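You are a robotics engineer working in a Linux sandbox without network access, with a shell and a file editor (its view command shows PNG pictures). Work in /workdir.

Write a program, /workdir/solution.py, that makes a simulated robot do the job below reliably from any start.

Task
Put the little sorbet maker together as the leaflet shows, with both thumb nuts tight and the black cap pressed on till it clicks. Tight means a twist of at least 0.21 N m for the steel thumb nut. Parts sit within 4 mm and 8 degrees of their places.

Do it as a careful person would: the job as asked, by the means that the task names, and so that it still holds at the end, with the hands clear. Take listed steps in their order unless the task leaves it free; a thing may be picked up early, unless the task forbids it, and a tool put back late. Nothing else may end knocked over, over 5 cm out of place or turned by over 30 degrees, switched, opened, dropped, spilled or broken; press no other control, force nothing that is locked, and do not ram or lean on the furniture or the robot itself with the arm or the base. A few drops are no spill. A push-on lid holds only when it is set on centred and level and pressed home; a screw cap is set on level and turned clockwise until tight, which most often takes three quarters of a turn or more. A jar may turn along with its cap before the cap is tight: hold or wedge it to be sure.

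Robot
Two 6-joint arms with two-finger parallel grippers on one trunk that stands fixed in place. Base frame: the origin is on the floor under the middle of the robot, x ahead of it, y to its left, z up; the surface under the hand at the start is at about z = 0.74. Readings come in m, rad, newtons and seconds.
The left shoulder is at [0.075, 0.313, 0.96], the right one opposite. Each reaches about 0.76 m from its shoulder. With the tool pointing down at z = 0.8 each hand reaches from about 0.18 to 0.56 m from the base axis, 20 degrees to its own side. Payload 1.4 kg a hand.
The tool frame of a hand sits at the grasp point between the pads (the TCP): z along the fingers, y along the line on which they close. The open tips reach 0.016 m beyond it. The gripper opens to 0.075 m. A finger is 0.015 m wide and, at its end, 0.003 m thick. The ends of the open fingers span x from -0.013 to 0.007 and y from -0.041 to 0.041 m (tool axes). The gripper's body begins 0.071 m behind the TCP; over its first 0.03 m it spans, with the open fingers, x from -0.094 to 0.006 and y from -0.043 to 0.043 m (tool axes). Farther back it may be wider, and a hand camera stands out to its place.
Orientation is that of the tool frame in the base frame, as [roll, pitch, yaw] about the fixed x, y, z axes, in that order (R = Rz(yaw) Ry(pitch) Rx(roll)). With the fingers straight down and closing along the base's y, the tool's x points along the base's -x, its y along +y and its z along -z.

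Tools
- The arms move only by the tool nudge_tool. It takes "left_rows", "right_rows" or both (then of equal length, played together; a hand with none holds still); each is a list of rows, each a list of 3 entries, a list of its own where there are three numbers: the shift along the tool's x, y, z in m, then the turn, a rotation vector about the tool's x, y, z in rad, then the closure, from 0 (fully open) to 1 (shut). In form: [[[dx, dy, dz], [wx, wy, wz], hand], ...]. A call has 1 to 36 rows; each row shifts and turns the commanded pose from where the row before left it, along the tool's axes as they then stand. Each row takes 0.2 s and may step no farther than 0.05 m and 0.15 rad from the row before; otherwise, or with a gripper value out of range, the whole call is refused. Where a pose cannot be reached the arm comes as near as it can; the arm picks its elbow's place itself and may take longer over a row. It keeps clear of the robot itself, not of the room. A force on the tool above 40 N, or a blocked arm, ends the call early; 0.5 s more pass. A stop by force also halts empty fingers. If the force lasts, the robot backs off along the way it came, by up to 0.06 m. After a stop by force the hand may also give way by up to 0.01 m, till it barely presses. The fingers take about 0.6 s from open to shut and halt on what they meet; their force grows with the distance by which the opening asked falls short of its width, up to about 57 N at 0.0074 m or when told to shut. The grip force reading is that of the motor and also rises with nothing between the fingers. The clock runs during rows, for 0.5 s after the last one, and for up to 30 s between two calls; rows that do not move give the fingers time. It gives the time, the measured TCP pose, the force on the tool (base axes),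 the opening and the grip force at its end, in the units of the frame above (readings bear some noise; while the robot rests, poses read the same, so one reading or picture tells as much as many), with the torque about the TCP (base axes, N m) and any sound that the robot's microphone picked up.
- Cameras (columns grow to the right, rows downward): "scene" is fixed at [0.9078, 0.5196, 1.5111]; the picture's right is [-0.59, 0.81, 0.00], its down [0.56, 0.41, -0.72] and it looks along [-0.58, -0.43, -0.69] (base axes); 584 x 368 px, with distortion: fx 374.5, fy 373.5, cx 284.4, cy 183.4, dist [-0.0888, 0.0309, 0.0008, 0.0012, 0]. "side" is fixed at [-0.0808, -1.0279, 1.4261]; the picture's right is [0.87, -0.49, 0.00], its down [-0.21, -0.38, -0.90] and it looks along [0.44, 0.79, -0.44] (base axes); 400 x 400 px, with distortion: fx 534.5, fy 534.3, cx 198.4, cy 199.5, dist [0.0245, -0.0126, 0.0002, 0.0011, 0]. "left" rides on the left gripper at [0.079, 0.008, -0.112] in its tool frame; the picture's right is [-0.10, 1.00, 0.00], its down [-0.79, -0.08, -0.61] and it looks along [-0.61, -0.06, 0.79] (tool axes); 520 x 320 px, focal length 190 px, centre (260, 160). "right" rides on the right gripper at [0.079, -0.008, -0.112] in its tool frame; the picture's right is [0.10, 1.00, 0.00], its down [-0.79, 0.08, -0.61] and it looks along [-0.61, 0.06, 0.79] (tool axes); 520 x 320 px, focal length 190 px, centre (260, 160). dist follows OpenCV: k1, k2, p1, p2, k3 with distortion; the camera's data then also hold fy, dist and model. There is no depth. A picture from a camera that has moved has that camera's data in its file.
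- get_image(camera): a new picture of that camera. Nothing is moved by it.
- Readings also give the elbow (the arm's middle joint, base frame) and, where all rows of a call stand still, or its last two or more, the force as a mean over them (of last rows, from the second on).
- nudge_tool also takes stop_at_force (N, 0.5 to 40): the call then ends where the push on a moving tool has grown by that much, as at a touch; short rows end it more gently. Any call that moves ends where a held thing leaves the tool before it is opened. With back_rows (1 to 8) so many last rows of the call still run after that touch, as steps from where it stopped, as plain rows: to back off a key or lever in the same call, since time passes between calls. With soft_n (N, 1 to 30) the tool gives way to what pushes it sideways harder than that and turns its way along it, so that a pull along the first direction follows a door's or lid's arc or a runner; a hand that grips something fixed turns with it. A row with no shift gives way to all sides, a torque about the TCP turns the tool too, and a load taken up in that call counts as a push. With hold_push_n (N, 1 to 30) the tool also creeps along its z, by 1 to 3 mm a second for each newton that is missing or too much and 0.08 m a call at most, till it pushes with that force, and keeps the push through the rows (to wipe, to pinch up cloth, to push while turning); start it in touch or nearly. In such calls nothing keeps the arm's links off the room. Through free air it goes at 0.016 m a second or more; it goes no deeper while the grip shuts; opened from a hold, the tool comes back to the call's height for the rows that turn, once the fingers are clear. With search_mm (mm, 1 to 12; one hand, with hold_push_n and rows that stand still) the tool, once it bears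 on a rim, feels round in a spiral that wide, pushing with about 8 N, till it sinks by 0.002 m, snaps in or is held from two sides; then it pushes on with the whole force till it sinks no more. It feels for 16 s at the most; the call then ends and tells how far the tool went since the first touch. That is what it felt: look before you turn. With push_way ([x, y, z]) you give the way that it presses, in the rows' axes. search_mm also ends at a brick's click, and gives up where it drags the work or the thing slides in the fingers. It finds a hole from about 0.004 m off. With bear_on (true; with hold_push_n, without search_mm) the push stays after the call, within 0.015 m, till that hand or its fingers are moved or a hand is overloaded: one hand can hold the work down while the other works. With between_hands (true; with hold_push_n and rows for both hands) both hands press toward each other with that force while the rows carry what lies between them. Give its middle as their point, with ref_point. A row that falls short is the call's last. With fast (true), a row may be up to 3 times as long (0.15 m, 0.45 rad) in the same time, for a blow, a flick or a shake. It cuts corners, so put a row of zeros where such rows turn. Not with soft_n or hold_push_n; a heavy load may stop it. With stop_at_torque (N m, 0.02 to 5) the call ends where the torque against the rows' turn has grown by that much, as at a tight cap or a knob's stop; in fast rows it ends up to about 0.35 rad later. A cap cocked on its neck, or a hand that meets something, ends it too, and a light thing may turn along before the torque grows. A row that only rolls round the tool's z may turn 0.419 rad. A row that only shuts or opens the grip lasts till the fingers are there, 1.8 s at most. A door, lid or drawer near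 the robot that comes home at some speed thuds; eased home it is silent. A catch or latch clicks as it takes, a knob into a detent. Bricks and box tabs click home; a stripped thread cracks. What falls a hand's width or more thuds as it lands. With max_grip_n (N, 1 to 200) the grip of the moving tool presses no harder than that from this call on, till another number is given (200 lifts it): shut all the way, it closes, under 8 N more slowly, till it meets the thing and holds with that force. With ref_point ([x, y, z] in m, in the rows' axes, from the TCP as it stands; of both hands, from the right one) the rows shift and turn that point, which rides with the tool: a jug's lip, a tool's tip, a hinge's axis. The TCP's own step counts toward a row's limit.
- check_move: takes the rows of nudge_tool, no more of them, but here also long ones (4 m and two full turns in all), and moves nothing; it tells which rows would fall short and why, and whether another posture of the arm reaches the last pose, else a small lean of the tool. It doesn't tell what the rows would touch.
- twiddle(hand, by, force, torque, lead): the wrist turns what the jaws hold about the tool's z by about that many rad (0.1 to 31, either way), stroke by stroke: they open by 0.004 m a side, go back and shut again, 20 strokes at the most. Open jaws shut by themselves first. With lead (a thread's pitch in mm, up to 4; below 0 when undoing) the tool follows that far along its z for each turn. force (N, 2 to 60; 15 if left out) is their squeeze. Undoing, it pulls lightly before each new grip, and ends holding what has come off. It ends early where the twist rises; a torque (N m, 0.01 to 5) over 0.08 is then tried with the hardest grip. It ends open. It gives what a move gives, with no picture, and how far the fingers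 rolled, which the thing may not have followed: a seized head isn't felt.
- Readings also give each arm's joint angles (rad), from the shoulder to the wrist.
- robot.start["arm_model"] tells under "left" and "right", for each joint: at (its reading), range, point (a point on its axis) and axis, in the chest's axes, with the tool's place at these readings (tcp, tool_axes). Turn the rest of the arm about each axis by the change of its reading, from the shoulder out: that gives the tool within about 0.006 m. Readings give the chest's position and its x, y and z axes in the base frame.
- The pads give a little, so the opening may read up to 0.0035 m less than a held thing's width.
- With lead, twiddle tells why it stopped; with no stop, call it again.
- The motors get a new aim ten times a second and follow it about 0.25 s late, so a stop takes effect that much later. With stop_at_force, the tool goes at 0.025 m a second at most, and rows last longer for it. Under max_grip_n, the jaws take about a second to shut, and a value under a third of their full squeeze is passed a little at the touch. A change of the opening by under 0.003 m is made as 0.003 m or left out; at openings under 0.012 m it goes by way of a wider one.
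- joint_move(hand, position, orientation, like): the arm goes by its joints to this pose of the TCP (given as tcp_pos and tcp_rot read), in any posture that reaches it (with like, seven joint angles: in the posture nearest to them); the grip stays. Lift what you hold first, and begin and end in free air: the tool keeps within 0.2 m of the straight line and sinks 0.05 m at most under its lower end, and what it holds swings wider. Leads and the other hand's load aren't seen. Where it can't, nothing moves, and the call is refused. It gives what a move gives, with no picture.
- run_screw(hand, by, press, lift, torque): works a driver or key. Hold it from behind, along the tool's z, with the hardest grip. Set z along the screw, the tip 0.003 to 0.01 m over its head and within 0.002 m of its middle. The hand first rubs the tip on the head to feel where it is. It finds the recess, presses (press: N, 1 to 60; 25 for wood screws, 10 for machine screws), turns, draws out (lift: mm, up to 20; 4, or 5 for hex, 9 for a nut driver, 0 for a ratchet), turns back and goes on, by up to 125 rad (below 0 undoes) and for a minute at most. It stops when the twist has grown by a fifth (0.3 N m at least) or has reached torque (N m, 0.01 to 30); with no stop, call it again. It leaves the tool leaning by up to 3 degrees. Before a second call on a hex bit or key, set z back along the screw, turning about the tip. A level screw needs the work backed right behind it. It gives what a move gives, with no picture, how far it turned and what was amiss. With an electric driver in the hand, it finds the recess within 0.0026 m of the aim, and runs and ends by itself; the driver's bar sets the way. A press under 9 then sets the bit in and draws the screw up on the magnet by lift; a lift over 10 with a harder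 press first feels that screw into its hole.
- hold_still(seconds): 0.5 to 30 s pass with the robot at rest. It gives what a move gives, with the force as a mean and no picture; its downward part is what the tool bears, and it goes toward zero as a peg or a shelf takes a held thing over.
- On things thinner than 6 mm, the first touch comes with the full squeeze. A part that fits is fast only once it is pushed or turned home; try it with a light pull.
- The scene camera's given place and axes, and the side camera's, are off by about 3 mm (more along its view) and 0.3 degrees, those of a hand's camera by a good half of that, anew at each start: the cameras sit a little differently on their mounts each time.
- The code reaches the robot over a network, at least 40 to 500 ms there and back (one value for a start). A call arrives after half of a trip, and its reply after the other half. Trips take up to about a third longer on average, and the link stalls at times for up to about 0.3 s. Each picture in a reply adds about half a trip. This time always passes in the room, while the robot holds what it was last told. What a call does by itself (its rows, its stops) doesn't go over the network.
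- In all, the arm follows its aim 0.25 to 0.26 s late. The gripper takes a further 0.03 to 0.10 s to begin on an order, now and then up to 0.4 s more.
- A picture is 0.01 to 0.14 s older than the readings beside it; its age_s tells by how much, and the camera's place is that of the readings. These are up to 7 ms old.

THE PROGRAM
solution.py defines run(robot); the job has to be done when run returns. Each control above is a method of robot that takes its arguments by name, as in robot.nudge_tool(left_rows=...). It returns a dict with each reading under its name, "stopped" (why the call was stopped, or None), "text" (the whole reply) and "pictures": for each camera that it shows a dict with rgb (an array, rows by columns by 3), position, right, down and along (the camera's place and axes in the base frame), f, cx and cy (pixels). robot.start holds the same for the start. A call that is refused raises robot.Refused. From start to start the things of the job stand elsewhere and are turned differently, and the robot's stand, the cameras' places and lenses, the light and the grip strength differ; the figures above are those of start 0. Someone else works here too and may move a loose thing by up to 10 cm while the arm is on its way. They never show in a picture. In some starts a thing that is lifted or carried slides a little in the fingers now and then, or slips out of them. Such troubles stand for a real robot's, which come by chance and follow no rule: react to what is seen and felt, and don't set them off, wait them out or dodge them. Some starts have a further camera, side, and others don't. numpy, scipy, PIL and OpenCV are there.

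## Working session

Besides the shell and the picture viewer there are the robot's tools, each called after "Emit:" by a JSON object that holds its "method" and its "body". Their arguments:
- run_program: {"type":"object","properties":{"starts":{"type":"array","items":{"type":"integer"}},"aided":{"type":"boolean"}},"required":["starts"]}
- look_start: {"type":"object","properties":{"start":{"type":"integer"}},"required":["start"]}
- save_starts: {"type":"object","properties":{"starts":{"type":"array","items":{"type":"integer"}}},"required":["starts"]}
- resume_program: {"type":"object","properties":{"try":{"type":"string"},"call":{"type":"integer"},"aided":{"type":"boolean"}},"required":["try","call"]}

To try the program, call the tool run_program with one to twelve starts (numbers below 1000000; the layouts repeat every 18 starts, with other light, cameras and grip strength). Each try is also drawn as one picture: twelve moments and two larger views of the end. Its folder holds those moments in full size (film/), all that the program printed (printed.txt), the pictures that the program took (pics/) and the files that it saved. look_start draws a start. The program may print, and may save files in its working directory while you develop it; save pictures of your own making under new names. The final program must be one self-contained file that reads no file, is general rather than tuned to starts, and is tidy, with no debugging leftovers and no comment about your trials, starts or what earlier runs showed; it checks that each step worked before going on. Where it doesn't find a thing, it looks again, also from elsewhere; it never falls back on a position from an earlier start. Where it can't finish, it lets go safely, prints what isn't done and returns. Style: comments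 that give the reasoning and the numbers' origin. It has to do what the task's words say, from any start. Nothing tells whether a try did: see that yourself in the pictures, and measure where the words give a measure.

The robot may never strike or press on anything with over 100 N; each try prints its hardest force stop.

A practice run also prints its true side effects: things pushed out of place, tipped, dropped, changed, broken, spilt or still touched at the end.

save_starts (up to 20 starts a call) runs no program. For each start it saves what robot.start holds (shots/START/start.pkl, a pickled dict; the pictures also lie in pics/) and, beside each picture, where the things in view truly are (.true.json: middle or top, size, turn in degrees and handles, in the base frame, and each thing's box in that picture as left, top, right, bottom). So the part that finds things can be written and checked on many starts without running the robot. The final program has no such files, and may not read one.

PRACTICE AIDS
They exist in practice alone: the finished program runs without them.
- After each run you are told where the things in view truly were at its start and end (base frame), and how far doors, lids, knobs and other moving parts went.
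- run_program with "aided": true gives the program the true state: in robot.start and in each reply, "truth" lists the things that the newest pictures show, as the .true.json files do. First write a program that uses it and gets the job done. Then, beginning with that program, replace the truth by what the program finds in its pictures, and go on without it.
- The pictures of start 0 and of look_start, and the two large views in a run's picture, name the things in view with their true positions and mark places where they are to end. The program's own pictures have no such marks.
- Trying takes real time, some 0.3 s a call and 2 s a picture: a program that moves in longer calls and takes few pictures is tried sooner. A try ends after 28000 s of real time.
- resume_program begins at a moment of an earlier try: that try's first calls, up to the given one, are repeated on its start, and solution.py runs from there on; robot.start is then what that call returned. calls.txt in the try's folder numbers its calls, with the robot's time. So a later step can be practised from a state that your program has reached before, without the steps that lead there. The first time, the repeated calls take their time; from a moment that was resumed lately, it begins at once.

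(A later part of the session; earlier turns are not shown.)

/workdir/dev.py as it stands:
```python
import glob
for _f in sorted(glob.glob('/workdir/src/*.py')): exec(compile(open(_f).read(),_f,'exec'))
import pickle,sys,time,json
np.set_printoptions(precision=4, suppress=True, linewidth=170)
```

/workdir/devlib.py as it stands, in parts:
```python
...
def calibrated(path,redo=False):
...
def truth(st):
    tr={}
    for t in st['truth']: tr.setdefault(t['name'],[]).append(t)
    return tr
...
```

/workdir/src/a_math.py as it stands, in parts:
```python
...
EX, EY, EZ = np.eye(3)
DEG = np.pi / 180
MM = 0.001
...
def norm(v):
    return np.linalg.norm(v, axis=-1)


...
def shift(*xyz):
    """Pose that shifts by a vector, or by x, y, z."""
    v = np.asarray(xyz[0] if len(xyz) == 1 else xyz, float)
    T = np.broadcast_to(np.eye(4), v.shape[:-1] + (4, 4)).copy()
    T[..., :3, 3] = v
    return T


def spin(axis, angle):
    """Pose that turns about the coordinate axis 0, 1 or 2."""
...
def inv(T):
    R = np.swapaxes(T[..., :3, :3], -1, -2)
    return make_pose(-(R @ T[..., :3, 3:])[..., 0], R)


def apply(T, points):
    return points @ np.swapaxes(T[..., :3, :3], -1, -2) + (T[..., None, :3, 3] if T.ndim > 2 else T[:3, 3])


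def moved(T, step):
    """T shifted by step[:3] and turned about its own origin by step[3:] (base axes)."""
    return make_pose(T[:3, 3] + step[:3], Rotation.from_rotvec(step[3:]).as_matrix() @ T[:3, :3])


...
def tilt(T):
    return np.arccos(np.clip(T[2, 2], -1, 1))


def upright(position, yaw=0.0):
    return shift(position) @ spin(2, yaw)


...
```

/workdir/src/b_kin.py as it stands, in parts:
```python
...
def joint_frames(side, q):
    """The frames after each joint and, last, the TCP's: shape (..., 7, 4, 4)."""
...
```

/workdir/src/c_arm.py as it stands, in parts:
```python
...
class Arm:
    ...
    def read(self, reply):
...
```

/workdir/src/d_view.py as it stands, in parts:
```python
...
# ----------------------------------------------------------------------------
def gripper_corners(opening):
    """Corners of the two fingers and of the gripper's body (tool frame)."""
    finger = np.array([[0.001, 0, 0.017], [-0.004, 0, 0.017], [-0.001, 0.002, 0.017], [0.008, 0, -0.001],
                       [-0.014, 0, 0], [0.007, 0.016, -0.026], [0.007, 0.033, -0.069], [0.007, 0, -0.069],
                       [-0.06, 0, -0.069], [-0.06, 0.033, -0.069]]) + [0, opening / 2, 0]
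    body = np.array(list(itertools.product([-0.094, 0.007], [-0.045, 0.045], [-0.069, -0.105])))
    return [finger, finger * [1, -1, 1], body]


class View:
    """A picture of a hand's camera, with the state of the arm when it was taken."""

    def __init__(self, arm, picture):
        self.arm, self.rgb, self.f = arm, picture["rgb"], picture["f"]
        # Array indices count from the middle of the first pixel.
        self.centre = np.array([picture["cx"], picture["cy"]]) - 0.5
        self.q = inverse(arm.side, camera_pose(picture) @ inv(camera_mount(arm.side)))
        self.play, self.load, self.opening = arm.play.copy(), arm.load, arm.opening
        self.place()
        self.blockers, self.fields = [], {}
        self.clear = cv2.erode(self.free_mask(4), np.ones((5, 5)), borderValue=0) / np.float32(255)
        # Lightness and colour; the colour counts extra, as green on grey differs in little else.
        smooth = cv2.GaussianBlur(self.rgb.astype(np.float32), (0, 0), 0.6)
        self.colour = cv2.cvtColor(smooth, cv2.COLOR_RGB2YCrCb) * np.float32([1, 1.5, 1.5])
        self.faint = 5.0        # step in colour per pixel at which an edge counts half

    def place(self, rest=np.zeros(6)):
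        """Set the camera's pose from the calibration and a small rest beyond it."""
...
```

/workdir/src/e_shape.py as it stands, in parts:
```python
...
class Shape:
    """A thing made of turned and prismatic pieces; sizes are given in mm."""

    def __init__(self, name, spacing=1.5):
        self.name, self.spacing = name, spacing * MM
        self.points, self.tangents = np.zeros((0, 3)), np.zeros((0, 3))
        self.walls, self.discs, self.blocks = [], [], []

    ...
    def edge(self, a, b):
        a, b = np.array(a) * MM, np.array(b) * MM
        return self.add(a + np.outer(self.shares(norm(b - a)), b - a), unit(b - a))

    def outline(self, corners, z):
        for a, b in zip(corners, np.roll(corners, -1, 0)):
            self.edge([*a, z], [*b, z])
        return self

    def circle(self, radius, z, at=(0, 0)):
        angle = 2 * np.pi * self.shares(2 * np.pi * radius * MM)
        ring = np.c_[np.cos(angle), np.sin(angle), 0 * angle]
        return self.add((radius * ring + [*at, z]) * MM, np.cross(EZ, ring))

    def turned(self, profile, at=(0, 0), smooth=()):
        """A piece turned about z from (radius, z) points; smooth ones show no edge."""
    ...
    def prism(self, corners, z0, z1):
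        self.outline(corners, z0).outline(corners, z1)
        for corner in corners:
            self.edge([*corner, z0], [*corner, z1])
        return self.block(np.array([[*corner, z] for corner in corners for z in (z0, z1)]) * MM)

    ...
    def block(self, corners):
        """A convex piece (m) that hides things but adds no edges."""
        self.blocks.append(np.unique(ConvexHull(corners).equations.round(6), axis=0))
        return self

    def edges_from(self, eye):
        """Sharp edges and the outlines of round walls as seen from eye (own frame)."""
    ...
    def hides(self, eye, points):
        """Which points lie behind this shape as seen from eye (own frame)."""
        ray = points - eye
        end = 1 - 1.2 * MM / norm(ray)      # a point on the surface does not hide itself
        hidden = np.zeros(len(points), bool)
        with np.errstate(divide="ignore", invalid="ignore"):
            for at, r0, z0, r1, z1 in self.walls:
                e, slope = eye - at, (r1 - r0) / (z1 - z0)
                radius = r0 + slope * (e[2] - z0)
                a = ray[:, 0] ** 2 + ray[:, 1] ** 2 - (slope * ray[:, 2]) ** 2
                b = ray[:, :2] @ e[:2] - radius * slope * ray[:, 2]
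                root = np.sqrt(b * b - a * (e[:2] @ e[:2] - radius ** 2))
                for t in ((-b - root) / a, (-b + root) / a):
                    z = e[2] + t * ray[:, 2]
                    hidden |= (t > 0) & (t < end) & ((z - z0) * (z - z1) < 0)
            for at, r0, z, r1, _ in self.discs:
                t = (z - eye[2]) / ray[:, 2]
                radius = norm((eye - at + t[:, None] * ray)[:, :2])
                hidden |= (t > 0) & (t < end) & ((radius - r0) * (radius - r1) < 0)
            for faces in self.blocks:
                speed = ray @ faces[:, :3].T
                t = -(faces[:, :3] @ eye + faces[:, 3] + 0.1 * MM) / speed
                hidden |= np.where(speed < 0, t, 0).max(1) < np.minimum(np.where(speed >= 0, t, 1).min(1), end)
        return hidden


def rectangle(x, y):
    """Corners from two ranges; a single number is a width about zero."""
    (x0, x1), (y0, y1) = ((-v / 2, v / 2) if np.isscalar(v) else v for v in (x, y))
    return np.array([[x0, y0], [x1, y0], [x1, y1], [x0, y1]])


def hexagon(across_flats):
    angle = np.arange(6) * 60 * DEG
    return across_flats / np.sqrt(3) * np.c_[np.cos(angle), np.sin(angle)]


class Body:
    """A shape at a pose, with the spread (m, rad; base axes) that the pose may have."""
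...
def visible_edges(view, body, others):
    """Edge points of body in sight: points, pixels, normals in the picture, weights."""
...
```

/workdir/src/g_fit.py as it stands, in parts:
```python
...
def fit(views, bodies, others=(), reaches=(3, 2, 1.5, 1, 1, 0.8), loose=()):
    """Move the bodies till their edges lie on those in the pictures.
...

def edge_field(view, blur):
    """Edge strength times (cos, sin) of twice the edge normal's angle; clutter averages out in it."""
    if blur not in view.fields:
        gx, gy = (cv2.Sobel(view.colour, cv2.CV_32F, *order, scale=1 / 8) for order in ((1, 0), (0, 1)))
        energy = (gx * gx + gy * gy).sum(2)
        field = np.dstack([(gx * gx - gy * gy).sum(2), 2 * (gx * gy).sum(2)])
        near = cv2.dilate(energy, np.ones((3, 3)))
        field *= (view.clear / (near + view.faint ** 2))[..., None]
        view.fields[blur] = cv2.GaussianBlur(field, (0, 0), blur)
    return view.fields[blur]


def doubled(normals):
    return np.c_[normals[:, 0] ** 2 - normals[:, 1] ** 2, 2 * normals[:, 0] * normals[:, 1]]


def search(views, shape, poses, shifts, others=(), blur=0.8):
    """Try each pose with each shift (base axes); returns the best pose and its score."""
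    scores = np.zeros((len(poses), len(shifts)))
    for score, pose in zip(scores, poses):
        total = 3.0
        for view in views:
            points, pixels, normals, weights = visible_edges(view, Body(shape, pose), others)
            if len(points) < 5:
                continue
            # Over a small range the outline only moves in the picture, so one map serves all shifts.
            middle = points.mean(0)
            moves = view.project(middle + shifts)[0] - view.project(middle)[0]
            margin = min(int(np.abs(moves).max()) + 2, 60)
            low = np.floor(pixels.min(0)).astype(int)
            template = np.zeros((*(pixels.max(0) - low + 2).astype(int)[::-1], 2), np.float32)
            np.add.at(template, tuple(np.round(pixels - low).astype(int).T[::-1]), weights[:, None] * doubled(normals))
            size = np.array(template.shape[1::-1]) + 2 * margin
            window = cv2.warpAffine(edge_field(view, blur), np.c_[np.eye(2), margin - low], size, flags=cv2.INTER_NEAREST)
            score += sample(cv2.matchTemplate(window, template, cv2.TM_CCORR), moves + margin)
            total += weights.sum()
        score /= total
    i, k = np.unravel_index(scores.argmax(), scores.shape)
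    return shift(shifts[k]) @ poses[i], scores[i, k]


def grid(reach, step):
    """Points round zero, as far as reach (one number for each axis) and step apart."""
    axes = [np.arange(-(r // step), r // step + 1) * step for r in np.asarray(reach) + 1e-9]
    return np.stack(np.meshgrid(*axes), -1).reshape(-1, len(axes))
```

```bash
cd /workdir; python3 - <<'E'
s=open('src/d_view.py').read()
a=s.index('def gripper_corners'); b=s.index('class View')
s=s[:a]+'''# A finger in slices from its tip: z, from x, to x, thickness (tool frame, mm).
FINGER = np.array([[16, -5, 1, 3], [0, -14, 7, 7], [-55, -64, 13, 25], [-69, -94, 13, 27]]) * MM


def gripper_corners(opening):
    """Corners of the two fingers and of the gripper's body (tool frame)."""
    finger = np.array([[x, opening / 2 + y, z] for z, *xs, thick in FINGER for x in xs for y in (0, thick)])
    body = np.array(list(itertools.product([-0.094, 0.01], [-0.043, 0.043], [-0.069, -0.105])))
    return [finger, finger * [1, -1, 1], body]


'''+s[b:]
open('src/d_view.py','w').write(s)
s=open('src/e_shape.py').read()
s=s.replace('''        return hidden


def rectangle''','''        return hidden

    def distance(self, points):
        """Distance of points (own frame) from the surface; below zero inside a block."""
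        least = np.full(len(points), np.inf)
        for at, r0, z0, r1, z1 in self.walls + self.discs:
            r, z = np.hypot(points[:, 0] - at[0], points[:, 1] - at[1]) - r0, points[:, 2] - z0
            t = np.clip((r * (r1 - r0) + z * (z1 - z0)) / ((r1 - r0) ** 2 + (z1 - z0) ** 2), 0, 1)
            least = np.minimum(least, np.hypot(r - t * (r1 - r0), z - t * (z1 - z0)))
        for faces in self.blocks:
            least = np.minimum(least, (faces[:, :3] @ points.T + faces[:, 3:]).max(0))
        return least


def rectangle''')
open('src/e_shape.py','w').write(s)
E
cat > tmp/p2.py <<'E'
import sys; sys.path.insert(0,'/workdir')
from devlib import *
import re
def hand_balls(opening):
    balls=[]
    for z in np.r_[16,11,6,0,-7:-70:-10.3]*MM:
        x0,x1,thick=(np.interp(-z,-FINGER[:,0],FINGER[:,k]) for k in (1,2,3))
        for x in np.linspace(x0,x1,2+int((x1-x0)/0.016)):
            balls+=[[x,s*(opening/2+y),z,0] for y in (0,thick) for s in (1,-1)]
    balls+=[[x,y,-0.087,0.02] for x in np.linspace(-0.078,-0.006,4) for y in (-0.028,0,0.028)]
    balls+=[[-0.044,0,z,0.036] for z in (-0.115,-0.14,-0.166)]
    balls+=[[x,0,-0.125,0.012] for x in (0,0.02,0.04,0.06)]+[[0.084,0,-0.12,0.024]]
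    return np.array(balls)
HB=hand_balls(.075)
def balls(h,q):
    F=joint_frames(h,q); O=F[...,:3,3]
    P=[apply(F[...,6,:,:],HB[:,:3])]; R=[HB[:,3]]
    for a,b,n,r in((3,4,3,.04),(2,3,7,.04),(1,2,7,.04)):
        t=np.linspace(0,1,n)[:,None]; P.append(O[...,a,None,:]*(1-t)+O[...,b,None,:]*t); R.append(np.full(n,r))
    return np.concatenate(P,-2),np.concatenate(R)
log=pickle.load(open('runs/010_start1/log.pkl','rb'))
good=[];bad=[];oa=[];og=[]
for k,(h,path,qo,t) in enumerate(log):
    i=int(re.findall(r'row (\d+):',t)[0])-1 if 'short' in t else 36
    P,R=balls(h,path); P=P*[1,1 if h=='left' else -1,1]
    if 'body' in t: bad.append((P[i],path[i]))
    if i>0: good.append((P[i-1],path[i-1]))
    if k>=450:
        Q,_=balls('left',qo); P,R=balls(h,path); d=lambda p:(norm(p[:,None]-Q)-R-R[:,None]).min()
        if 'other' in t: oa.append(d(P[i]))
        if i>0: og.append(d(P[i-1]))
print('other arm bad',np.sort(np.round(np.array(oa)*1e3)),'good',np.sort(np.round(np.array(og)*1e3))[:12])
G=np.array([g[0] for g in good])[:,:-7];B=np.array([g[0] for g in bad])[:,:-7]; qb=np.array([g[1] for g in bad]); R2=R[:-7]
def clear(P,p):
    xp,zp,yp,px,pr,br,bz=p
    box=norm(np.maximum(np.stack([P[...,0]-xp,P[...,2]-zp,np.abs(P[...,1])-yp],-1),0))
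    pole=np.hypot(P[...,0]-px,P[...,1])-pr
    base=norm(np.maximum(np.stack([np.hypot(P[...,0]-.06,np.abs(P[...,1])-.3)-br,P[...,2]-bz],-1),0))
    return (np.minimum(np.minimum(box,pole),base)-R2).min(-1)
from scipy.optimize import minimize
f=lambda p:np.log1p(np.maximum(clear(B,p)-.01,0)*300).sum()*2+np.log1p(np.maximum(.01-clear(G,p),0)*300).sum()
r=minimize(f,[.16,.9,.45,0,.05,.06,1.0],method='Nelder-Mead',options=dict(maxfev=900,initial_simplex=np.array([.16,.9,.45,0,.05,.06,1.0])+np.r_[np.zeros((1,7)),np.eye(7)*.02])); print(r.x,r.fun)
cb=clear(B,r.x); print('bad',np.sort(np.round(cb*1e3))[::-1][:50]); print('good',np.sort(np.round(clear(G,r.x)*1e3))[:60])
for i in np.argsort(-cb)[:22]: print(round(cb[i]*1e3),np.round(qb[i],2),np.round(B[i,0],2),np.round(B[i,len(HB)-1],2))
E
python3 tmp/p2.py
```

```text
other arm bad [-33. -30. -28. -24. -23. -18. -17. -17. -16. -16. -15. -15. -15. -15. -15. -14. -14. -12. -11. -10.  -9.  -7.  -5.  -3.  -2.  -0.   0.   1.   2.   3.   5.   5.  11.
  13.  14.  15.  16.  16.  17.  19.  20.  20.  28.  32.  38.  38.  39.  39.  39.  41. 409.] good [-32. -29. -28. -23. -18. -18. -18. -18. -18. -18. -17. -17.]
[ 0.1499  0.8518  0.5357 -0.1002  0.0779  0.0477  0.9997] 173.48696770774146
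bad [33. 26. 26. 21. 20. 19. 18. 15. 15. 14. 14. 13. 13. 12. 12. 12. 12. 12. 11. 11. 11. 11. 11. 11. 10. 10. 10. 10. 10. 10. 10. 10. 10. 10. 10. 10.  9.  9.  9.  9.  9.  9.
  9.  9.  9.  9.  8.  8.  8.  8.]
good [-40. -36. -36. -30. -24. -24. -24. -24. -24. -23. -21. -20. -17. -15. -12. -11. -11.  -9.  -8.  -8.  -8.  -7.  -7.  -6.  -5.  -5.  -5.  -4.  -4.  -4.  -4.  -3.  -3.
  -2.  -2.  -1.  -1.  -0.  -0.   0.   0.  -0.  -0.   0.   0.  -0.  -0.   0.  -0.   0.   1.   1.   1.   1.   1.   2.   2.   2.   2.   2.]
33 [-1.6   0.86 -0.4   1.02  1.18  0.1 ] [ 0.23 -0.15  0.97] [ 0.1  -0.05  0.99]
26 [ 0.64 -0.59  0.8   1.21 -0.34  0.05] [0.18 0.24 0.93] [0.08 0.3  1.05]
26 [-1.09 -0.78 -0.61 -0.17  0.3   0.44] [0.08 0.11 1.63] [0.09 0.21 1.5 ]
21 [-1.34 -0.45  1.08  1.28  1.22 -1.78] [0.22 0.29 0.94] [0.08 0.21 0.9 ]
20 [ 1.27  1.35 -0.5  -0.68 -0.88 -1.49] [ 0.41 -0.26  0.81] [ 0.32 -0.13  0.86]
19 [-1.25  1.27 -0.3  -0.84  0.9   0.52] [ 0.42 -0.22  0.83] [ 0.29 -0.15  0.75]
18 [ 1.18  0.08  0.85  0.25 -0.28 -1.72] [0.26 0.06 0.83] [0.29 0.09 0.99]
15 [-0.23  0.99  1.21 -1.4  -1.37  1.9 ] [0.29 0.07 0.81] [0.36 0.21 0.76]
15 [-1.02  1.03 -0.51  1.26 -0.5  -1.81] [ 0.17 -0.12  0.82] [ 0.21 -0.2   0.96]
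14 [0.25 0.55 0.7  0.83 0.74 0.71] [0.22 0.09 0.82] [0.21 0.17 0.97]
14 [-0.57 -0.23  0.79  1.36  0.14 -1.22] [0.12 0.27 0.91] [0.09 0.14 1.02]
13 [-0.89  0.98  0.85 -0.17  0.88  1.03] [0.34 0.23 0.7 ] [0.25 0.24 0.84]
13 [0.28 1.05 0.55 1.23 1.24 0.83] [0.23 0.06 0.82] [0.31 0.15 0.93]
12 [-0.27 -0.42  0.81  1.33  0.21  0.39] [0.18 0.35 0.93] [0.1  0.35 1.07]
12 [-0.37  0.75  0.82  1.35  0.8   1.4 ] [0.21 0.19 0.84] [0.33 0.27 0.93]
12 [ 0.38 -0.33  0.97  1.12 -0.81  1.06] [0.22 0.34 0.88] [0.11 0.23 0.94]
12 [ 1.05 -0.13  0.84  1.29 -0.33 -0.52] [0.13 0.33 0.9 ] [0.16 0.32 1.07]
12 [-1.44  0.58  0.16  1.03  0.42  1.54] [ 0.22 -0.06  0.83] [ 0.24 -0.05  1.  ]
11 [-0.57  0.27  1.01  0.6   0.44  0.91] [0.26 0.32 0.79] [0.22 0.33 0.95]
11 [-1.01  0.28  0.7   1.02  0.26  0.97] [0.24 0.19 0.82] [0.25 0.21 0.99]
11 [-0.8   0.55  0.45  1.08 -1.08 -0.37] [0.1  0.04 0.88] [0.16 0.11 1.02]
11 [-0.8  -0.72  1.24  0.62 -0.17  1.62] [0.23 0.14 0.87] [0.25 0.27 0.96]
```

```bash
cd /workdir
cat > src/f_parts.py <<'E'

# ----------------------------------------------------------------------------
# The parts, measured (mm) by fitting these shapes to close pictures of them.
# Each has its origin under its axis and z up, as it is to sit in the end.
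# ----------------------------------------------------------------------------
TABLE = 0.74
STUD_X, STUD_TOP = 98, 197


def pail_shape():
    pail = Shape("pail", 2.5, folds=2)
    pail.turned([(0, 0), (71, 0), (83, 141), (74, 141), (63, 15), (0, 15)], smooth=[4])
    for radius, z in ((73, 16), (74, 31), (80.5, 106), (81.5, 120)):     # the two hoops
        pail.circle(radius, z)
    pail.turned([(51, 15), (51, 30), (43.3, 30), (43.3, 15)], smooth=[0, 3])    # the ring for the can
    for side in (1, -1):
        pail.box(sorted((80 * side, 113 * side)), 28.5, (159, 172))
        pail.box(sorted((80 * side, 88 * side)), 28, (87, 159))
        pail.turned([(4, 172), (4, STUD_TOP - 0.5), (0, STUD_TOP - 0.5)], at=(STUD_X * side, 0))
    return pail


def dasher_shape():
    dasher = Shape("dasher", folds=2).turned([(5.9, 6), (5.9, 165), (0, 165)], smooth=[0])
    dasher.box(9, 9, (165, 185)).turned([(3.4, 185), (3.4, 196), (0, 196)])
    dasher.box(73, 6, (0, 6)).box(6, 73, (0, 6))
    for side in (1, -1):
        blade = sorted((24.2 * side, 35.9 * side))
        dasher.box(blade, 6.3, (8, 103)).box(6.3, blade, (8, 67))
    return dasher


def bridge_shape():
    bridge = Shape("bridge", 2, folds=2).box(224, 30, (0, 12))
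    for x, radius in ((-STUD_X, 4.9), (0, 7), (STUD_X, 4.9)):
        bridge.circle(radius, 0, (x, 0)).circle(radius, 12, (x, 0))
    return bridge


def crank_shape():
    crank = Shape("crank", 1.2, folds=1).box(24, 24, (0, 18)).box((12, 73.5), 13.7, (11, 17))
    crank.outline(rectangle(10, 10), 0).outline(rectangle(10, 10), 18)
    return crank.turned([(5.5, 17), (11, 34.5), (11, 57), (6, 66), (0, 66)], at=(66, 0), smooth=[1])


def bench_shape():
    """The fixed board for the small parts, and what stands round it and must be left alone."""
    bench = Shape("bench", 4, folds=1).box((-160, 30), 250, (0, 8))
    for x, y, top in (((-20, 20), (55, 65), 20), ((-20, 20), (-65, -55), 20), ((-82, -42), (-42, -32), 19)):
        bench.box(x, y, (8, top))
    bench.box((-172, -122), (190, 480), (0, 8)).circle(68, 4, (-27, 256)).edge((67, -270, 0), (67, 150, 0))
    # The other kit's roof, column and small parts, and the row of leaflets.
    for x, y, top in (((-97, 43), (186, 326), 36), ((-164, -130), (202, 234), 94), ((-165, -129), (245, 480), 40),
                      ((67, 300), (-750, 650), 268)):
        bench.block(np.array(list(itertools.product(x, y, (0, top)))) * MM)
    return bench


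BENCH, PAIL, DASHER, BRIDGE, CRANK = bench_shape(), pail_shape(), dasher_shape(), bridge_shape(), crank_shape()
CAN = Shape("can", 2).turned([(0, 0), (42, 0), (42, 135), (40, 135), (40, 2), (0, 2)], smooth=[4])
LID = Shape("lid").turned([(0, 0), (38.5, 0), (38.5, 7), (46, 7), (46, 10.5), (14, 10.5), (14, 27), (6.7, 27),
                           (6.7, 0)], smooth=[2, 8])
NUT = Shape("nut", 1, folds=6).prism(hexagon(25), 7, 18).turned([(4, 0), (9, 0), (9, 7)]).circle(4, 18)
CAP = Shape("cap", 1).turned([(0, 0), (10.9, 0), (10.9, 16), (0, 20)])
E
python3 - <<'E'
s=open('/workdir/src/e_shape.py').read()
s=s.replace('''    def __init__(self, name, spacing=1.5):
        self.name, self.spacing = name, spacing * MM
''','''    def __init__(self, name, spacing=1.5, folds=0):
        self.name, self.spacing = name, spacing * MM
        self.folds = folds      # how often it looks the same in a full turn; 0 if it is round
''')
open('/workdir/src/e_shape.py','w').write(s)
s=open('/workdir/src/g_fit.py').read()
a=s.index('def edge_field'); b=s.index('def doubled')
s=s[:a]+'''def edge_field(colour, faint):
    """Edge strength times (cos, sin) of twice the edge normal's angle; clutter averages out in it."""
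    gx, gy = (cv2.Sobel(colour, cv2.CV_32F, *order, scale=1 / 8) for order in ((1, 0), (0, 1)))
    xx, yy, xy = (cv2.transform(product, np.ones((1, 3))) for product in (gx * gx, gy * gy, gx * gy))
    return np.dstack([xx - yy, 2 * xy]) / (cv2.dilate(xx + yy, np.ones((3, 3))) + faint ** 2)[..., None]


'''+s[b:]
s=s.replace("def search(views, shape, poses, shifts, others=(), blur=0.8):","def search(views, shape, poses, shifts, others=()):")
s=s.replace("cv2.warpAffine(edge_field(view, blur),","cv2.warpAffine(view.field,")
s+='''

class Plan:
    """The pictures laid over each other on level planes. An edge shows sharply only at its true height."""
    CELL, LAYER, BINS = 2 * MM, 3 * MM, 8

    def __init__(self, views, low, high):
        self.views, self.layers = views, {}
        self.border = 70        # cells, so that the long bridge fits at the rim too
        self.low, self.size = np.array(low), np.ceil((np.array(high) - low) / self.CELL).astype(int)

    def layer(self, k):
        """One map for each direction of an edge, at the height k * LAYER."""
        if k not in self.layers:
            size = self.size + 2 * self.border
            corner = np.r_[self.low - self.border * self.CELL, k * self.LAYER]
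            total, count = np.zeros((*size[::-1], 2), np.float32), np.zeros(size[::-1], np.float32)
            x, y = (np.float32(corner[i] + self.CELL * np.arange(size[i])) for i in (0, 1))
            for view in self.views:
                eye = view.camera[:3, 3]
                rays = view.camera[:3, :3].T @ np.c_[self.CELL * EX, self.CELL * EY, corner - eye]
                to_picture = np.array([[view.f, 0, view.centre[0]], [0, view.f, view.centre[1]], [0, 0, 1]]) @ rays
                colour, clear = (cv2.warpPerspective(image, to_picture, size, flags=cv2.WARP_INVERSE_MAP | cv2.INTER_LINEAR)
                                 for image in (view.colour, view.clear))
                # Steep views from near count most; what lies behind the camera does not count.
                squared = (x - np.float32(eye[0])) ** 2 + (y[:, None] - np.float32(eye[1])) ** 2
                height = np.float32(max(eye[2] - corner[2], 1e-3))
                weight = height / (squared + height ** 2 + np.float32(0.01)) ** 1.5 * (clear > 0.99)
                weight *= rays[2, 0] * np.arange(size[0]) + rays[2, 1] * np.arange(size[1])[:, None] + rays[2, 2] > 0.03
                total += edge_field(colour, view.faint) * weight[..., None]
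                count += weight
            field = cv2.GaussianBlur(total / (count[..., None] + 3), (0, 0), 0.7)
            angles = 2 * np.pi * np.arange(self.BINS) / self.BINS
            self.layers[k] = [np.int16(200 * (field[..., 0] * np.cos(a) + field[..., 1] * np.sin(a))) for a in angles]
        return self.layers[k]

    def scan(self, shape, poses, count):
        """Slide the poses (given at x = y = 0) over the plan; returns the likeliest few places."""
        best, which = np.full(self.size[::-1], -np.inf, np.float32), np.zeros(self.size[::-1], int)
        for i, pose in enumerate(poses):
            eye = apply(inv(pose), pose[:3, 3] + [-0.2, 0, 1])
            points, tangents = shape.edges_from(eye)
            keep = ~shape.hides(eye, points) & (np.abs(tangents @ pose[2, :3]) < 0.7)
            points, tangents = apply(pose, points[keep]), tangents[keep] @ pose[:3, :3].T
            picks = np.unique(np.linspace(0, len(points) - 1, 120).astype(int))
            cells = np.round(points[picks] / [self.CELL, self.CELL, self.LAYER]).astype(int)
            bins = np.round(np.arctan2(tangents[picks, 0], -tangents[picks, 1]) / np.pi * self.BINS).astype(int)
            total = np.zeros(self.size[::-1], np.int16)
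            for (x, y, k), b in zip(cells + [self.border, self.border, 0], bins % self.BINS):
                total += self.layer(k)[b][y:y + self.size[1], x:x + self.size[0]]
            score = total / np.float32(len(picks))
            which[score > best] = i
            best = np.maximum(best, score)
        y, x = np.nonzero(best == cv2.dilate(best, np.ones((11, 11))))
        order = np.argsort(-best[y, x])[:count]
        return [(shift(*(self.low + self.CELL * np.array([x[k], y[k]])), 0) @ poses[which[y[k], x[k]]], best[y[k], x[k]] / 200)
                for k in order]
'''
open('/workdir/src/g_fit.py','w').write(s)
s=open('/workdir/src/d_view.py').read()
s=s.replace("self.blockers, self.fields = [], {}","self.blockers = []")
s=s.replace('''which an edge counts half
''','''which an edge counts half
        self.field = cv2.GaussianBlur(edge_field(self.colour, self.faint) * self.clear[..., None], (0, 0), 0.8)
''')
open('/workdir/src/d_view.py','w').write(s)
E
cat >> devlib.py <<'E'
NAMES={'little sorbet pail':PAIL,'little cream can':CAN,'little dasher':DASHER,'can lid':LID,'iron bridge':BRIDGE,'little crank':CRANK,'steel thumb nut':NUT,'shaft cap':CAP}
def middle(S): return (S.points.min(0)+S.points.max(0))/2 if S is not CAP else np.array([0,0,.01])
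E
cat > tmp/s1.py <<'E'
import sys; sys.path.insert(0,'/workdir')
from devlib import *
for path in ['005_start0','005_start1','005_start9','005_start16']:
    st,A,V=calibrated(f'runs/{path}/log.pkl'); tr=truth(st); V=V[:11]+V[26:37]; print(path,''.join(v.arm.side[0] for v in V))
    t0=time.time(); plan=Plan(V,(.2,-.58),(.68,.58))
    for name,S in NAMES.items():
        t0=time.time(); step={'pail':3,'dasher':8,'bridge':2,'crank':4,'nut':12}.get(S.name,360)
        yaws=np.arange(0,360/max(S.folds,1),step)*DEG; zs={'bridge':[.02,.014,.008],'crank':[0,.008],'nut':[0,.008],'cap':[0,.008]}.get(S.name,[0])
        poses=[upright([0,0,TABLE+z],y)@spin(1,t*DEG) for z in zs for y in yaws for t in([0,9] if S is CRANK else [0])]
        c=plan.scan(S,poses,8); o=[]
        for P,s in c:
            d=min(norm(apply(P,middle(S))-t['centre']) for t in tr[name]); o.append('%.2f%s'%(s,'*%d'%(d*1e3) if d<.015 else ''))
        print('  ',S.name,[t['tilt'] for t in tr[name]],' '.join(o),'%.1fs'%(time.time()-t0))
    c=plan.scan(BENCH,[upright([0,0,TABLE],y*DEG) for y in range(-4,5)],3) if 0 else None
E
python3 tmp/s1.py
```

```text
005_start0 lllllllllllrrrrrrrrrrr
   pail [0] 0.26*2 0.08 0.07 0.07 0.06 0.06 0.06 0.06 2.8s
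   can [0] 0.36*1 0.19 0.19 0.13 0.12 0.10 0.10 0.10 0.3s
   dasher [0] 0.16 0.16 0.16 0.16 0.15 0.15 0.15 0.15 1.8s
   lid [0] 0.28*1 0.12 0.11 0.09 0.09 0.08 0.08 0.08 0.7s
   bridge [0] 0.35*0 0.26 0.26 0.25 0.25 0.25 0.25 0.25 1.8s
   crank [9] 0.21*2 0.15 0.14 0.14 0.14 0.14 0.14 0.14 5.4s
   nut [0, 63] 0.28*1 0.19 0.16 0.15 0.15 0.14 0.13 0.13 0.0s
   cap [0] 0.35*1 0.21 0.17 0.14 0.14 0.13 0.12 0.11 0.0s
005_start1 lllllllllllrrrrrrrrrrr
   pail [0] 0.26*2 0.08 0.08 0.08 0.07 0.06 0.06 0.06 2.8s
   can [0] 0.33*2 0.23 0.19 0.11 0.11 0.11 0.10 0.09 0.2s
   dasher [0] 0.17 0.16 0.16 0.16 0.15 0.15 0.15 0.14 1.4s
   lid [0] 0.43*0 0.13 0.12 0.11 0.11 0.11 0.11 0.10 0.5s
   bridge [0] 0.41*1 0.24 0.24 0.24 0.23 0.23 0.21 0.21 1.4s
   crank [9] 0.27*2 0.17*11 0.16 0.16 0.15 0.15 0.15 0.15 4.5s
   nut [0, 0] 0.35*2 0.24*1 0.24 0.22 0.20 0.18 0.16 0.15 0.0s
   cap [0] 0.35*0 0.28 0.25 0.22 0.19 0.19 0.16 0.13 0.0s
005_start9 lllllllllllrrrrrrrrrrr
   pail [0] 0.30*2 0.08 0.07 0.07 0.07 0.07 0.07 0.07 2.7s
   can [0] 0.37*2 0.20 0.20 0.17 0.13 0.13 0.12 0.10 0.3s
   dasher [0] 0.16 0.16 0.16 0.16 0.15 0.15 0.15 0.15 1.3s
   lid [0] 0.18 0.16 0.15 0.14*1 0.12 0.11 0.10 0.10 0.6s
   bridge [0] 0.43*1 0.25 0.25 0.24 0.23 0.23 0.23 0.23 1.4s
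   crank [9] 0.27*1 0.17 0.16 0.16 0.16 0.16 0.16 0.16 4.2s
   nut [0, 0] 0.30*2 0.29*0 0.25 0.18 0.17 0.16 0.15 0.15 0.0s
   cap [0] 0.27 0.23 0.23*1 0.23 0.16 0.15 0.14 0.14 0.0s
005_start16 lllllllllllrrrrrrrrrrr
   pail [0] 0.31*0 0.08 0.07 0.07 0.07 0.07 0.07 0.07 2.8s
   can [0] 0.32*1 0.22 0.15 0.14 0.11 0.10 0.09 0.09 0.2s
   dasher [0] 0.19 0.16 0.15 0.15 0.15 0.15 0.15 0.15 1.2s
   lid [0] 0.29*1 0.16 0.15 0.12 0.12 0.10 0.10 0.10 0.5s
   bridge [0] 0.47*2 0.27 0.25 0.23 0.23 0.23 0.23 0.23 1.3s
   crank [9] 0.28*2 0.19 0.19 0.18 0.18 0.18 0.17 0.17 4.1s
   nut [0, 0] 0.31*1 0.31*1 0.21 0.19 0.17 0.16 0.16 0.15 0.0s
   cap [27] 0.22*6 0.21 0.20 0.20 0.19 0.19 0.18 0.18 0.0s
```

```bash
cd /workdir; python3 - <<'E'
s=open('/workdir/src/g_fit.py').read()
a=s.index('class Plan')
s=s[:a]+'''class Plan:
    """The pictures laid over each other on level planes. An edge shows sharply only at its true height."""
    CELL, LAYER, BINS = 2 * MM, 3 * MM, 8

    def __init__(self, views, low, high):
        self.views, self.layers = views, {}
        self.border = 64        # cells, so that the long bridge fits at the rim too
        self.low, self.size = np.array(low), np.ceil((np.array(high) - low) / self.CELL).astype(int)

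    def layer(self, k):
        """At the height k * LAYER, a map for each direction of a level edge and a last one for upright edges."""
        if k in self.layers:
            return self.layers[k]
        size = self.size + 2 * self.border
        corner = np.r_[self.low - self.border * self.CELL, k * self.LAYER]
        total, count = np.zeros((3, *size[::-1]), np.float32), np.zeros(size[::-1], np.float32)
        for view in self.views:
            away = corner - view.camera[:3, 3]
            x, y = np.meshgrid(*(np.float32(away[i] + self.CELL * np.arange(size[i])) for i in (0, 1)), sparse=True)
            R = view.camera[:3, :3]
            lens = np.array([[view.f, 0, view.centre[0]], [0, view.f, view.centre[1]], [0, 0, 1]])
            colour, clear = (cv2.warpPerspective(image, lens @ R.T @ np.c_[self.CELL * EX, self.CELL * EY, away], size,
                                                 flags=cv2.WARP_INVERSE_MAP | cv2.INTER_LINEAR)
                             for image in (view.colour, view.clear))
            # Steep views from near count most; what lies behind the camera does not count.
            squared, height = x * x + y * y + np.float32(1e-4), float(max(-away[2], 1e-3))
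            weight = height / (squared + (height ** 2 + 0.01)) ** 1.5 * (clear > 0.99)
            weight *= float(R[0, 2]) * x + float(R[1, 2]) * y > 0.03 + height * R[2, 2]
            cos, sin = np.moveaxis(edge_field(colour, view.faint), 2, 0) * weight
            # An upright edge points away from the spot under the camera.
            total += [cos, sin, ((y * y - x * x) * cos - 2 * x * y * sin) / squared]
            count += weight
        cos, sin, standing = (cv2.GaussianBlur(200 * t / (count + 3), (0, 0), 0.7) for t in total)
        angles = 2 * np.pi * np.arange(self.BINS) / self.BINS
        self.layers[k] = np.int16([cos * float(np.cos(a)) + sin * float(np.sin(a)) for a in angles] + [standing])
        return self.layers[k]

    def scan(self, shape, poses, count):
        """Slide the poses (given at x = y = 0) over the plan; returns the likeliest few places."""
        best, which = np.zeros(self.size[::-1], np.float32), np.zeros(self.size[::-1], int)
        for i, pose in enumerate(poses):
            eye = apply(inv(pose), pose[:3, 3] + [-0.4, 0, 1])
            keep = np.flatnonzero(~shape.hides(eye, shape.points))
            points, tangents = apply(pose, shape.points[keep]), shape.tangents[keep] @ pose[:3, :3].T
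            cells = np.round(points / [self.CELL, self.CELL, self.LAYER]).astype(int) + [self.border, self.border, 0]
            bins = np.round(np.arctan2(tangents[:, 0], -tangents[:, 1]) / np.pi * self.BINS).astype(int) % self.BINS
            bins[np.abs(tangents[:, 2]) > 0.8] = self.BINS
            # Edges of each kind must show, or any straight line on the table would pass for a part.
            kinds = np.where(bins == self.BINS, 2, (bins + 2) // 4 % 2)
            score, shares = 0, 0
            for kind in np.unique(kinds):
                own = np.flatnonzero(kinds == kind)
                picks = own[np.unique(np.linspace(0, len(own) - 1, 50).astype(int))]
                total = np.zeros(self.size[::-1], np.int16)
                for (x, y, k), b in zip(cells[picks], bins[picks]):
                    total += self.layer(k)[b, y:y + self.size[1], x:x + self.size[0]]
                score = score + len(picks) * np.sqrt(np.maximum(total, 0) / np.float32(200 * len(picks)))
                shares += len(picks)
            score = (score / shares) ** 2
            which[score > best] = i
            best = np.maximum(best, score)
        y, x = np.nonzero((best == cv2.dilate(best, np.ones((11, 11)))) & (best > 0))
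        return [(shift(*(self.low + self.CELL * np.array([x[k], y[k]])), 0) @ poses[which[y[k], x[k]]], best[y[k], x[k]])
                for k in np.argsort(-best[y, x])[:count]]


def best_views(views, body, others, count):
    """The views that show most of a body."""
    shown = [visible_edges(view, body, others)[3].sum() for view in views]
    return [views[k] for k in np.argsort(shown)[::-1][:count] if shown[k] > 3]


def refine(views, shape, pose, others, reach=0.006, turn=0.0):
    """The body that fits best within about reach (m) and turn (rad) of pose."""
    views = best_views(views, Body(shape, pose), others, 7)
    middle = shift(shape.points.mean(0))
    # The steps in angle move the shape's far ends by about as much as the fit can take up.
    step = min(0.004 / norm(shape.points - middle[:3, 3]).max(), 0.2)
    turns = grid([turn, turn, turn * (shape.folds > 0)], max(step, turn / 2.01))
    poses = [pose @ moved(middle, np.r_[0, 0, 0, t]) @ inv(middle) for t in turns]
    pose, _ = search(views, shape, poses, grid([reach] * 3, max(reach / 8, MM)), others)
    body = Body(shape, pose, [0.004] * 3 + [0.1] * 3)
    fit(views, [body], others)
    return body
'''
open('/workdir/src/g_fit.py','w').write(s)
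E
cat > tmp/s1.py <<'E'
import sys; sys.path.insert(0,'/workdir')
from devlib import *
for path in ['005_start0','005_start1','005_start9','005_start16']:
    st,A,V=calibrated(f'runs/{path}/log.pkl'); tr=truth(st); V=V[:11]+V[26:37]; print(path)
    t0=time.time(); plan=Plan(V,(.2,-.58),(.68,.58)); found=[]
    for name,S in NAMES.items():
        t0=time.time(); step={'pail':3,'dasher':8,'bridge':2,'crank':4,'nut':12}.get(S.name,360)
        yaws=np.arange(0,360/max(S.folds,1),step)*DEG; zs={'bridge':[.02,.014,.008],'crank':[0,.008],'nut':[0,.008],'cap':[0,.008]}.get(S.name,[0])
        poses=[upright([0,0,TABLE+z],y)@spin(1,t*DEG) for z in zs for y in yaws for t in([0,9] if S is CRANK else [0])]
        c=plan.scan(S,poses,6); o=[]; t1=time.time(); B=[]
        for P,s in c:
            b=refine(V,S,P,found); B.append(b)
            d=min(norm(apply(b.pose,middle(S))-t['centre']) for t in tr[name]); o.append('%.2f/%.2f%s'%(s,b.score,'*%.1f t%d'%(d*1e3,tilt(b.pose)/DEG) if d<.015 else ''))
        found.append(max(B,key=lambda b:b.score))
        print('  ',S.name,[t['tilt'] for t in tr[name]],' '.join(o),'%.1fs %.1fs'%(t1-t0,time.time()-t1))
E
python3 tmp/s1.py
```

```text
005_start0
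   pail [0] 0.28/0.71*0.8 t0 0.09/0.19 0.09/0.20 0.08/0.24 0.08/0.20 0.07/0.24 5.7s 1.5s
   can [0] 0.36/0.74*1.6 t0 0.19/0.35 0.19/0.33 0.11/0.31 0.10/0.35 0.10/0.23 0.0s 0.8s
   dasher [0] 0.15/0.61*1.3 t0 0.11/0.25 0.11/0.23 0.11/0.25 0.11/0.22 0.11/0.17 5.1s 1.7s
   lid [0] 0.29/0.84*1.0 t0 0.13/0.44 0.10/0.33 0.10/0.22 0.08/0.34 0.08/0.25 0.0s 1.0s
   bridge [0] 0.32/0.76*0.2 t0 0.14/0.36 0.14/0.37 0.14/0.16 0.13/0.40 0.13/0.27 0.6s 1.0s
   crank [9] 0.14/0.31*3.9 t9 0.13/0.35 0.13/0.15 0.13/0.65*1.2 t9 0.13/0.15 0.13/0.20 1.3s 1.2s
   nut [0, 63] 0.22/0.72*1.4 t1 0.17/0.48 0.14/0.47 0.14/0.44 0.13/0.50 0.12/0.49*12.6 t5 0.0s 0.8s
   cap [0] 0.35/0.82*6.1 t3 0.21/0.29 0.16/0.00 0.13/0.44 0.13/0.48 0.11/0.55 0.0s 0.5s
005_start1
   pail [0] 0.31/0.73*1.8 t0 0.09/0.20 0.09/0.21 0.07/0.23 0.07/0.21 0.07/0.25 5.2s 1.5s
   can [0] 0.33/0.63*0.3 t1 0.22/0.34 0.18/0.34 0.10/0.38 0.10/0.18 0.10/0.30 0.0s 0.8s
   dasher [0] 0.16/0.64*1.2 t0 0.11/0.27 0.10/0.22 0.10/0.30 0.09/0.33 0.09/0.31 4.6s 1.8s
   lid [0] 0.44/0.89*0.6 t1 0.13/0.40 0.11/0.35 0.11/0.20 0.11/0.58 0.10/0.17 0.0s 1.0s
   bridge [0] 0.36/0.82*1.0 t0 0.14/0.22 0.14/0.22 0.14/0.46 0.14/0.27 0.14/0.26 0.6s 1.0s
   crank [9] 0.19/0.74*1.1 t8 0.14/0.42 0.13/0.41 0.13/0.22 0.13/0.41 0.13/0.26 1.2s 1.2s
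   nut [0, 0] 0.25/0.73*1.0 t2 0.19/0.49 0.19/0.61 0.19/0.65*1.4 t3 0.19/0.37 0.18/0.30 0.0s 0.9s
   cap [0] 0.34/0.72*0.3 t1 0.28/0.00 0.25/0.73 0.22/0.52 0.19/0.36 0.19/0.55 0.0s 0.7s
005_start9
   pail [0] 0.31/0.69*1.2 t0 0.10/0.22 0.09/0.21 0.08/0.21 0.08/0.15 0.08/0.18 5.5s 1.6s
   can [0] 0.37/0.63*1.3 t0 0.20/0.30 0.19/0.28 0.17/0.24 0.13/0.19 0.12/0.20 0.0s 0.8s
   dasher [0] 0.13/0.59*0.9 t0 0.12/0.27 0.11/0.26 0.11/0.22 0.11/0.24 0.11/0.31 5.0s 1.7s
   lid [0] 0.18/0.39 0.16/0.17 0.15/0.22 0.15/0.86*2.4 t1 0.11/0.29 0.10/0.17 0.0s 0.9s
   bridge [0] 0.36/0.78*0.8 t0 0.16/0.49 0.15/0.24 0.15/0.23 0.14/0.48 0.14/0.22 0.6s 1.0s
   crank [9] 0.21/0.70*0.8 t8 0.15/0.16 0.15/0.27 0.15/0.28 0.14/0.25 0.14/0.31 1.3s 1.2s
   nut [0, 0] 0.22/0.60*2.2 t5 0.20/0.66*1.2 t2 0.17/0.54 0.16/0.54 0.15/0.25 0.14/0.61 0.0s 0.9s
   cap [0] 0.26/0.58 0.23/0.67 0.23/0.67*1.0 t2 0.22/0.64 0.15/0.46 0.14/0.51 0.0s 0.8s
005_start16
   pail [0] 0.29/0.77*0.6 t0 0.08/0.27 0.08/0.22 0.08/0.21 0.08/0.28 0.08/0.24 5.7s 1.6s
   can [0] 0.31/0.72*1.7 t0 0.21/0.36 0.15/0.29 0.14/0.25 0.09/0.39 0.09/0.22 0.0s 0.7s
   dasher [0] 0.12/0.33 0.11/0.35 0.10/0.16 0.10/0.36 0.10/0.29 0.10/0.18 4.9s 1.9s
   lid [0] 0.29/0.76*1.2 t0 0.15/0.48 0.14/0.30 0.12/0.43 0.12/0.20 0.11/0.39 0.0s 0.9s
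   bridge [0] 0.37/0.83*1.3 t0 0.19/0.42 0.17/0.24 0.15/0.31 0.14/0.49 0.14/0.22 0.6s 1.0s
   crank [9] 0.14/0.45 0.14/0.20 0.14/0.26 0.14/0.31 0.14/0.26 0.13/0.25 1.3s 1.2s
   nut [0, 0] 0.19/0.69*0.3 t0 0.19/0.73*0.7 t0 0.17/0.36 0.16/0.45 0.15/0.37 0.14/0.64 0.0s 0.9s
   cap [27] 0.22/0.75*4.2 t19 0.21/0.46 0.20/0.48 0.19/0.64 0.19/0.43 0.19/0.63 0.0s 0.8s
```

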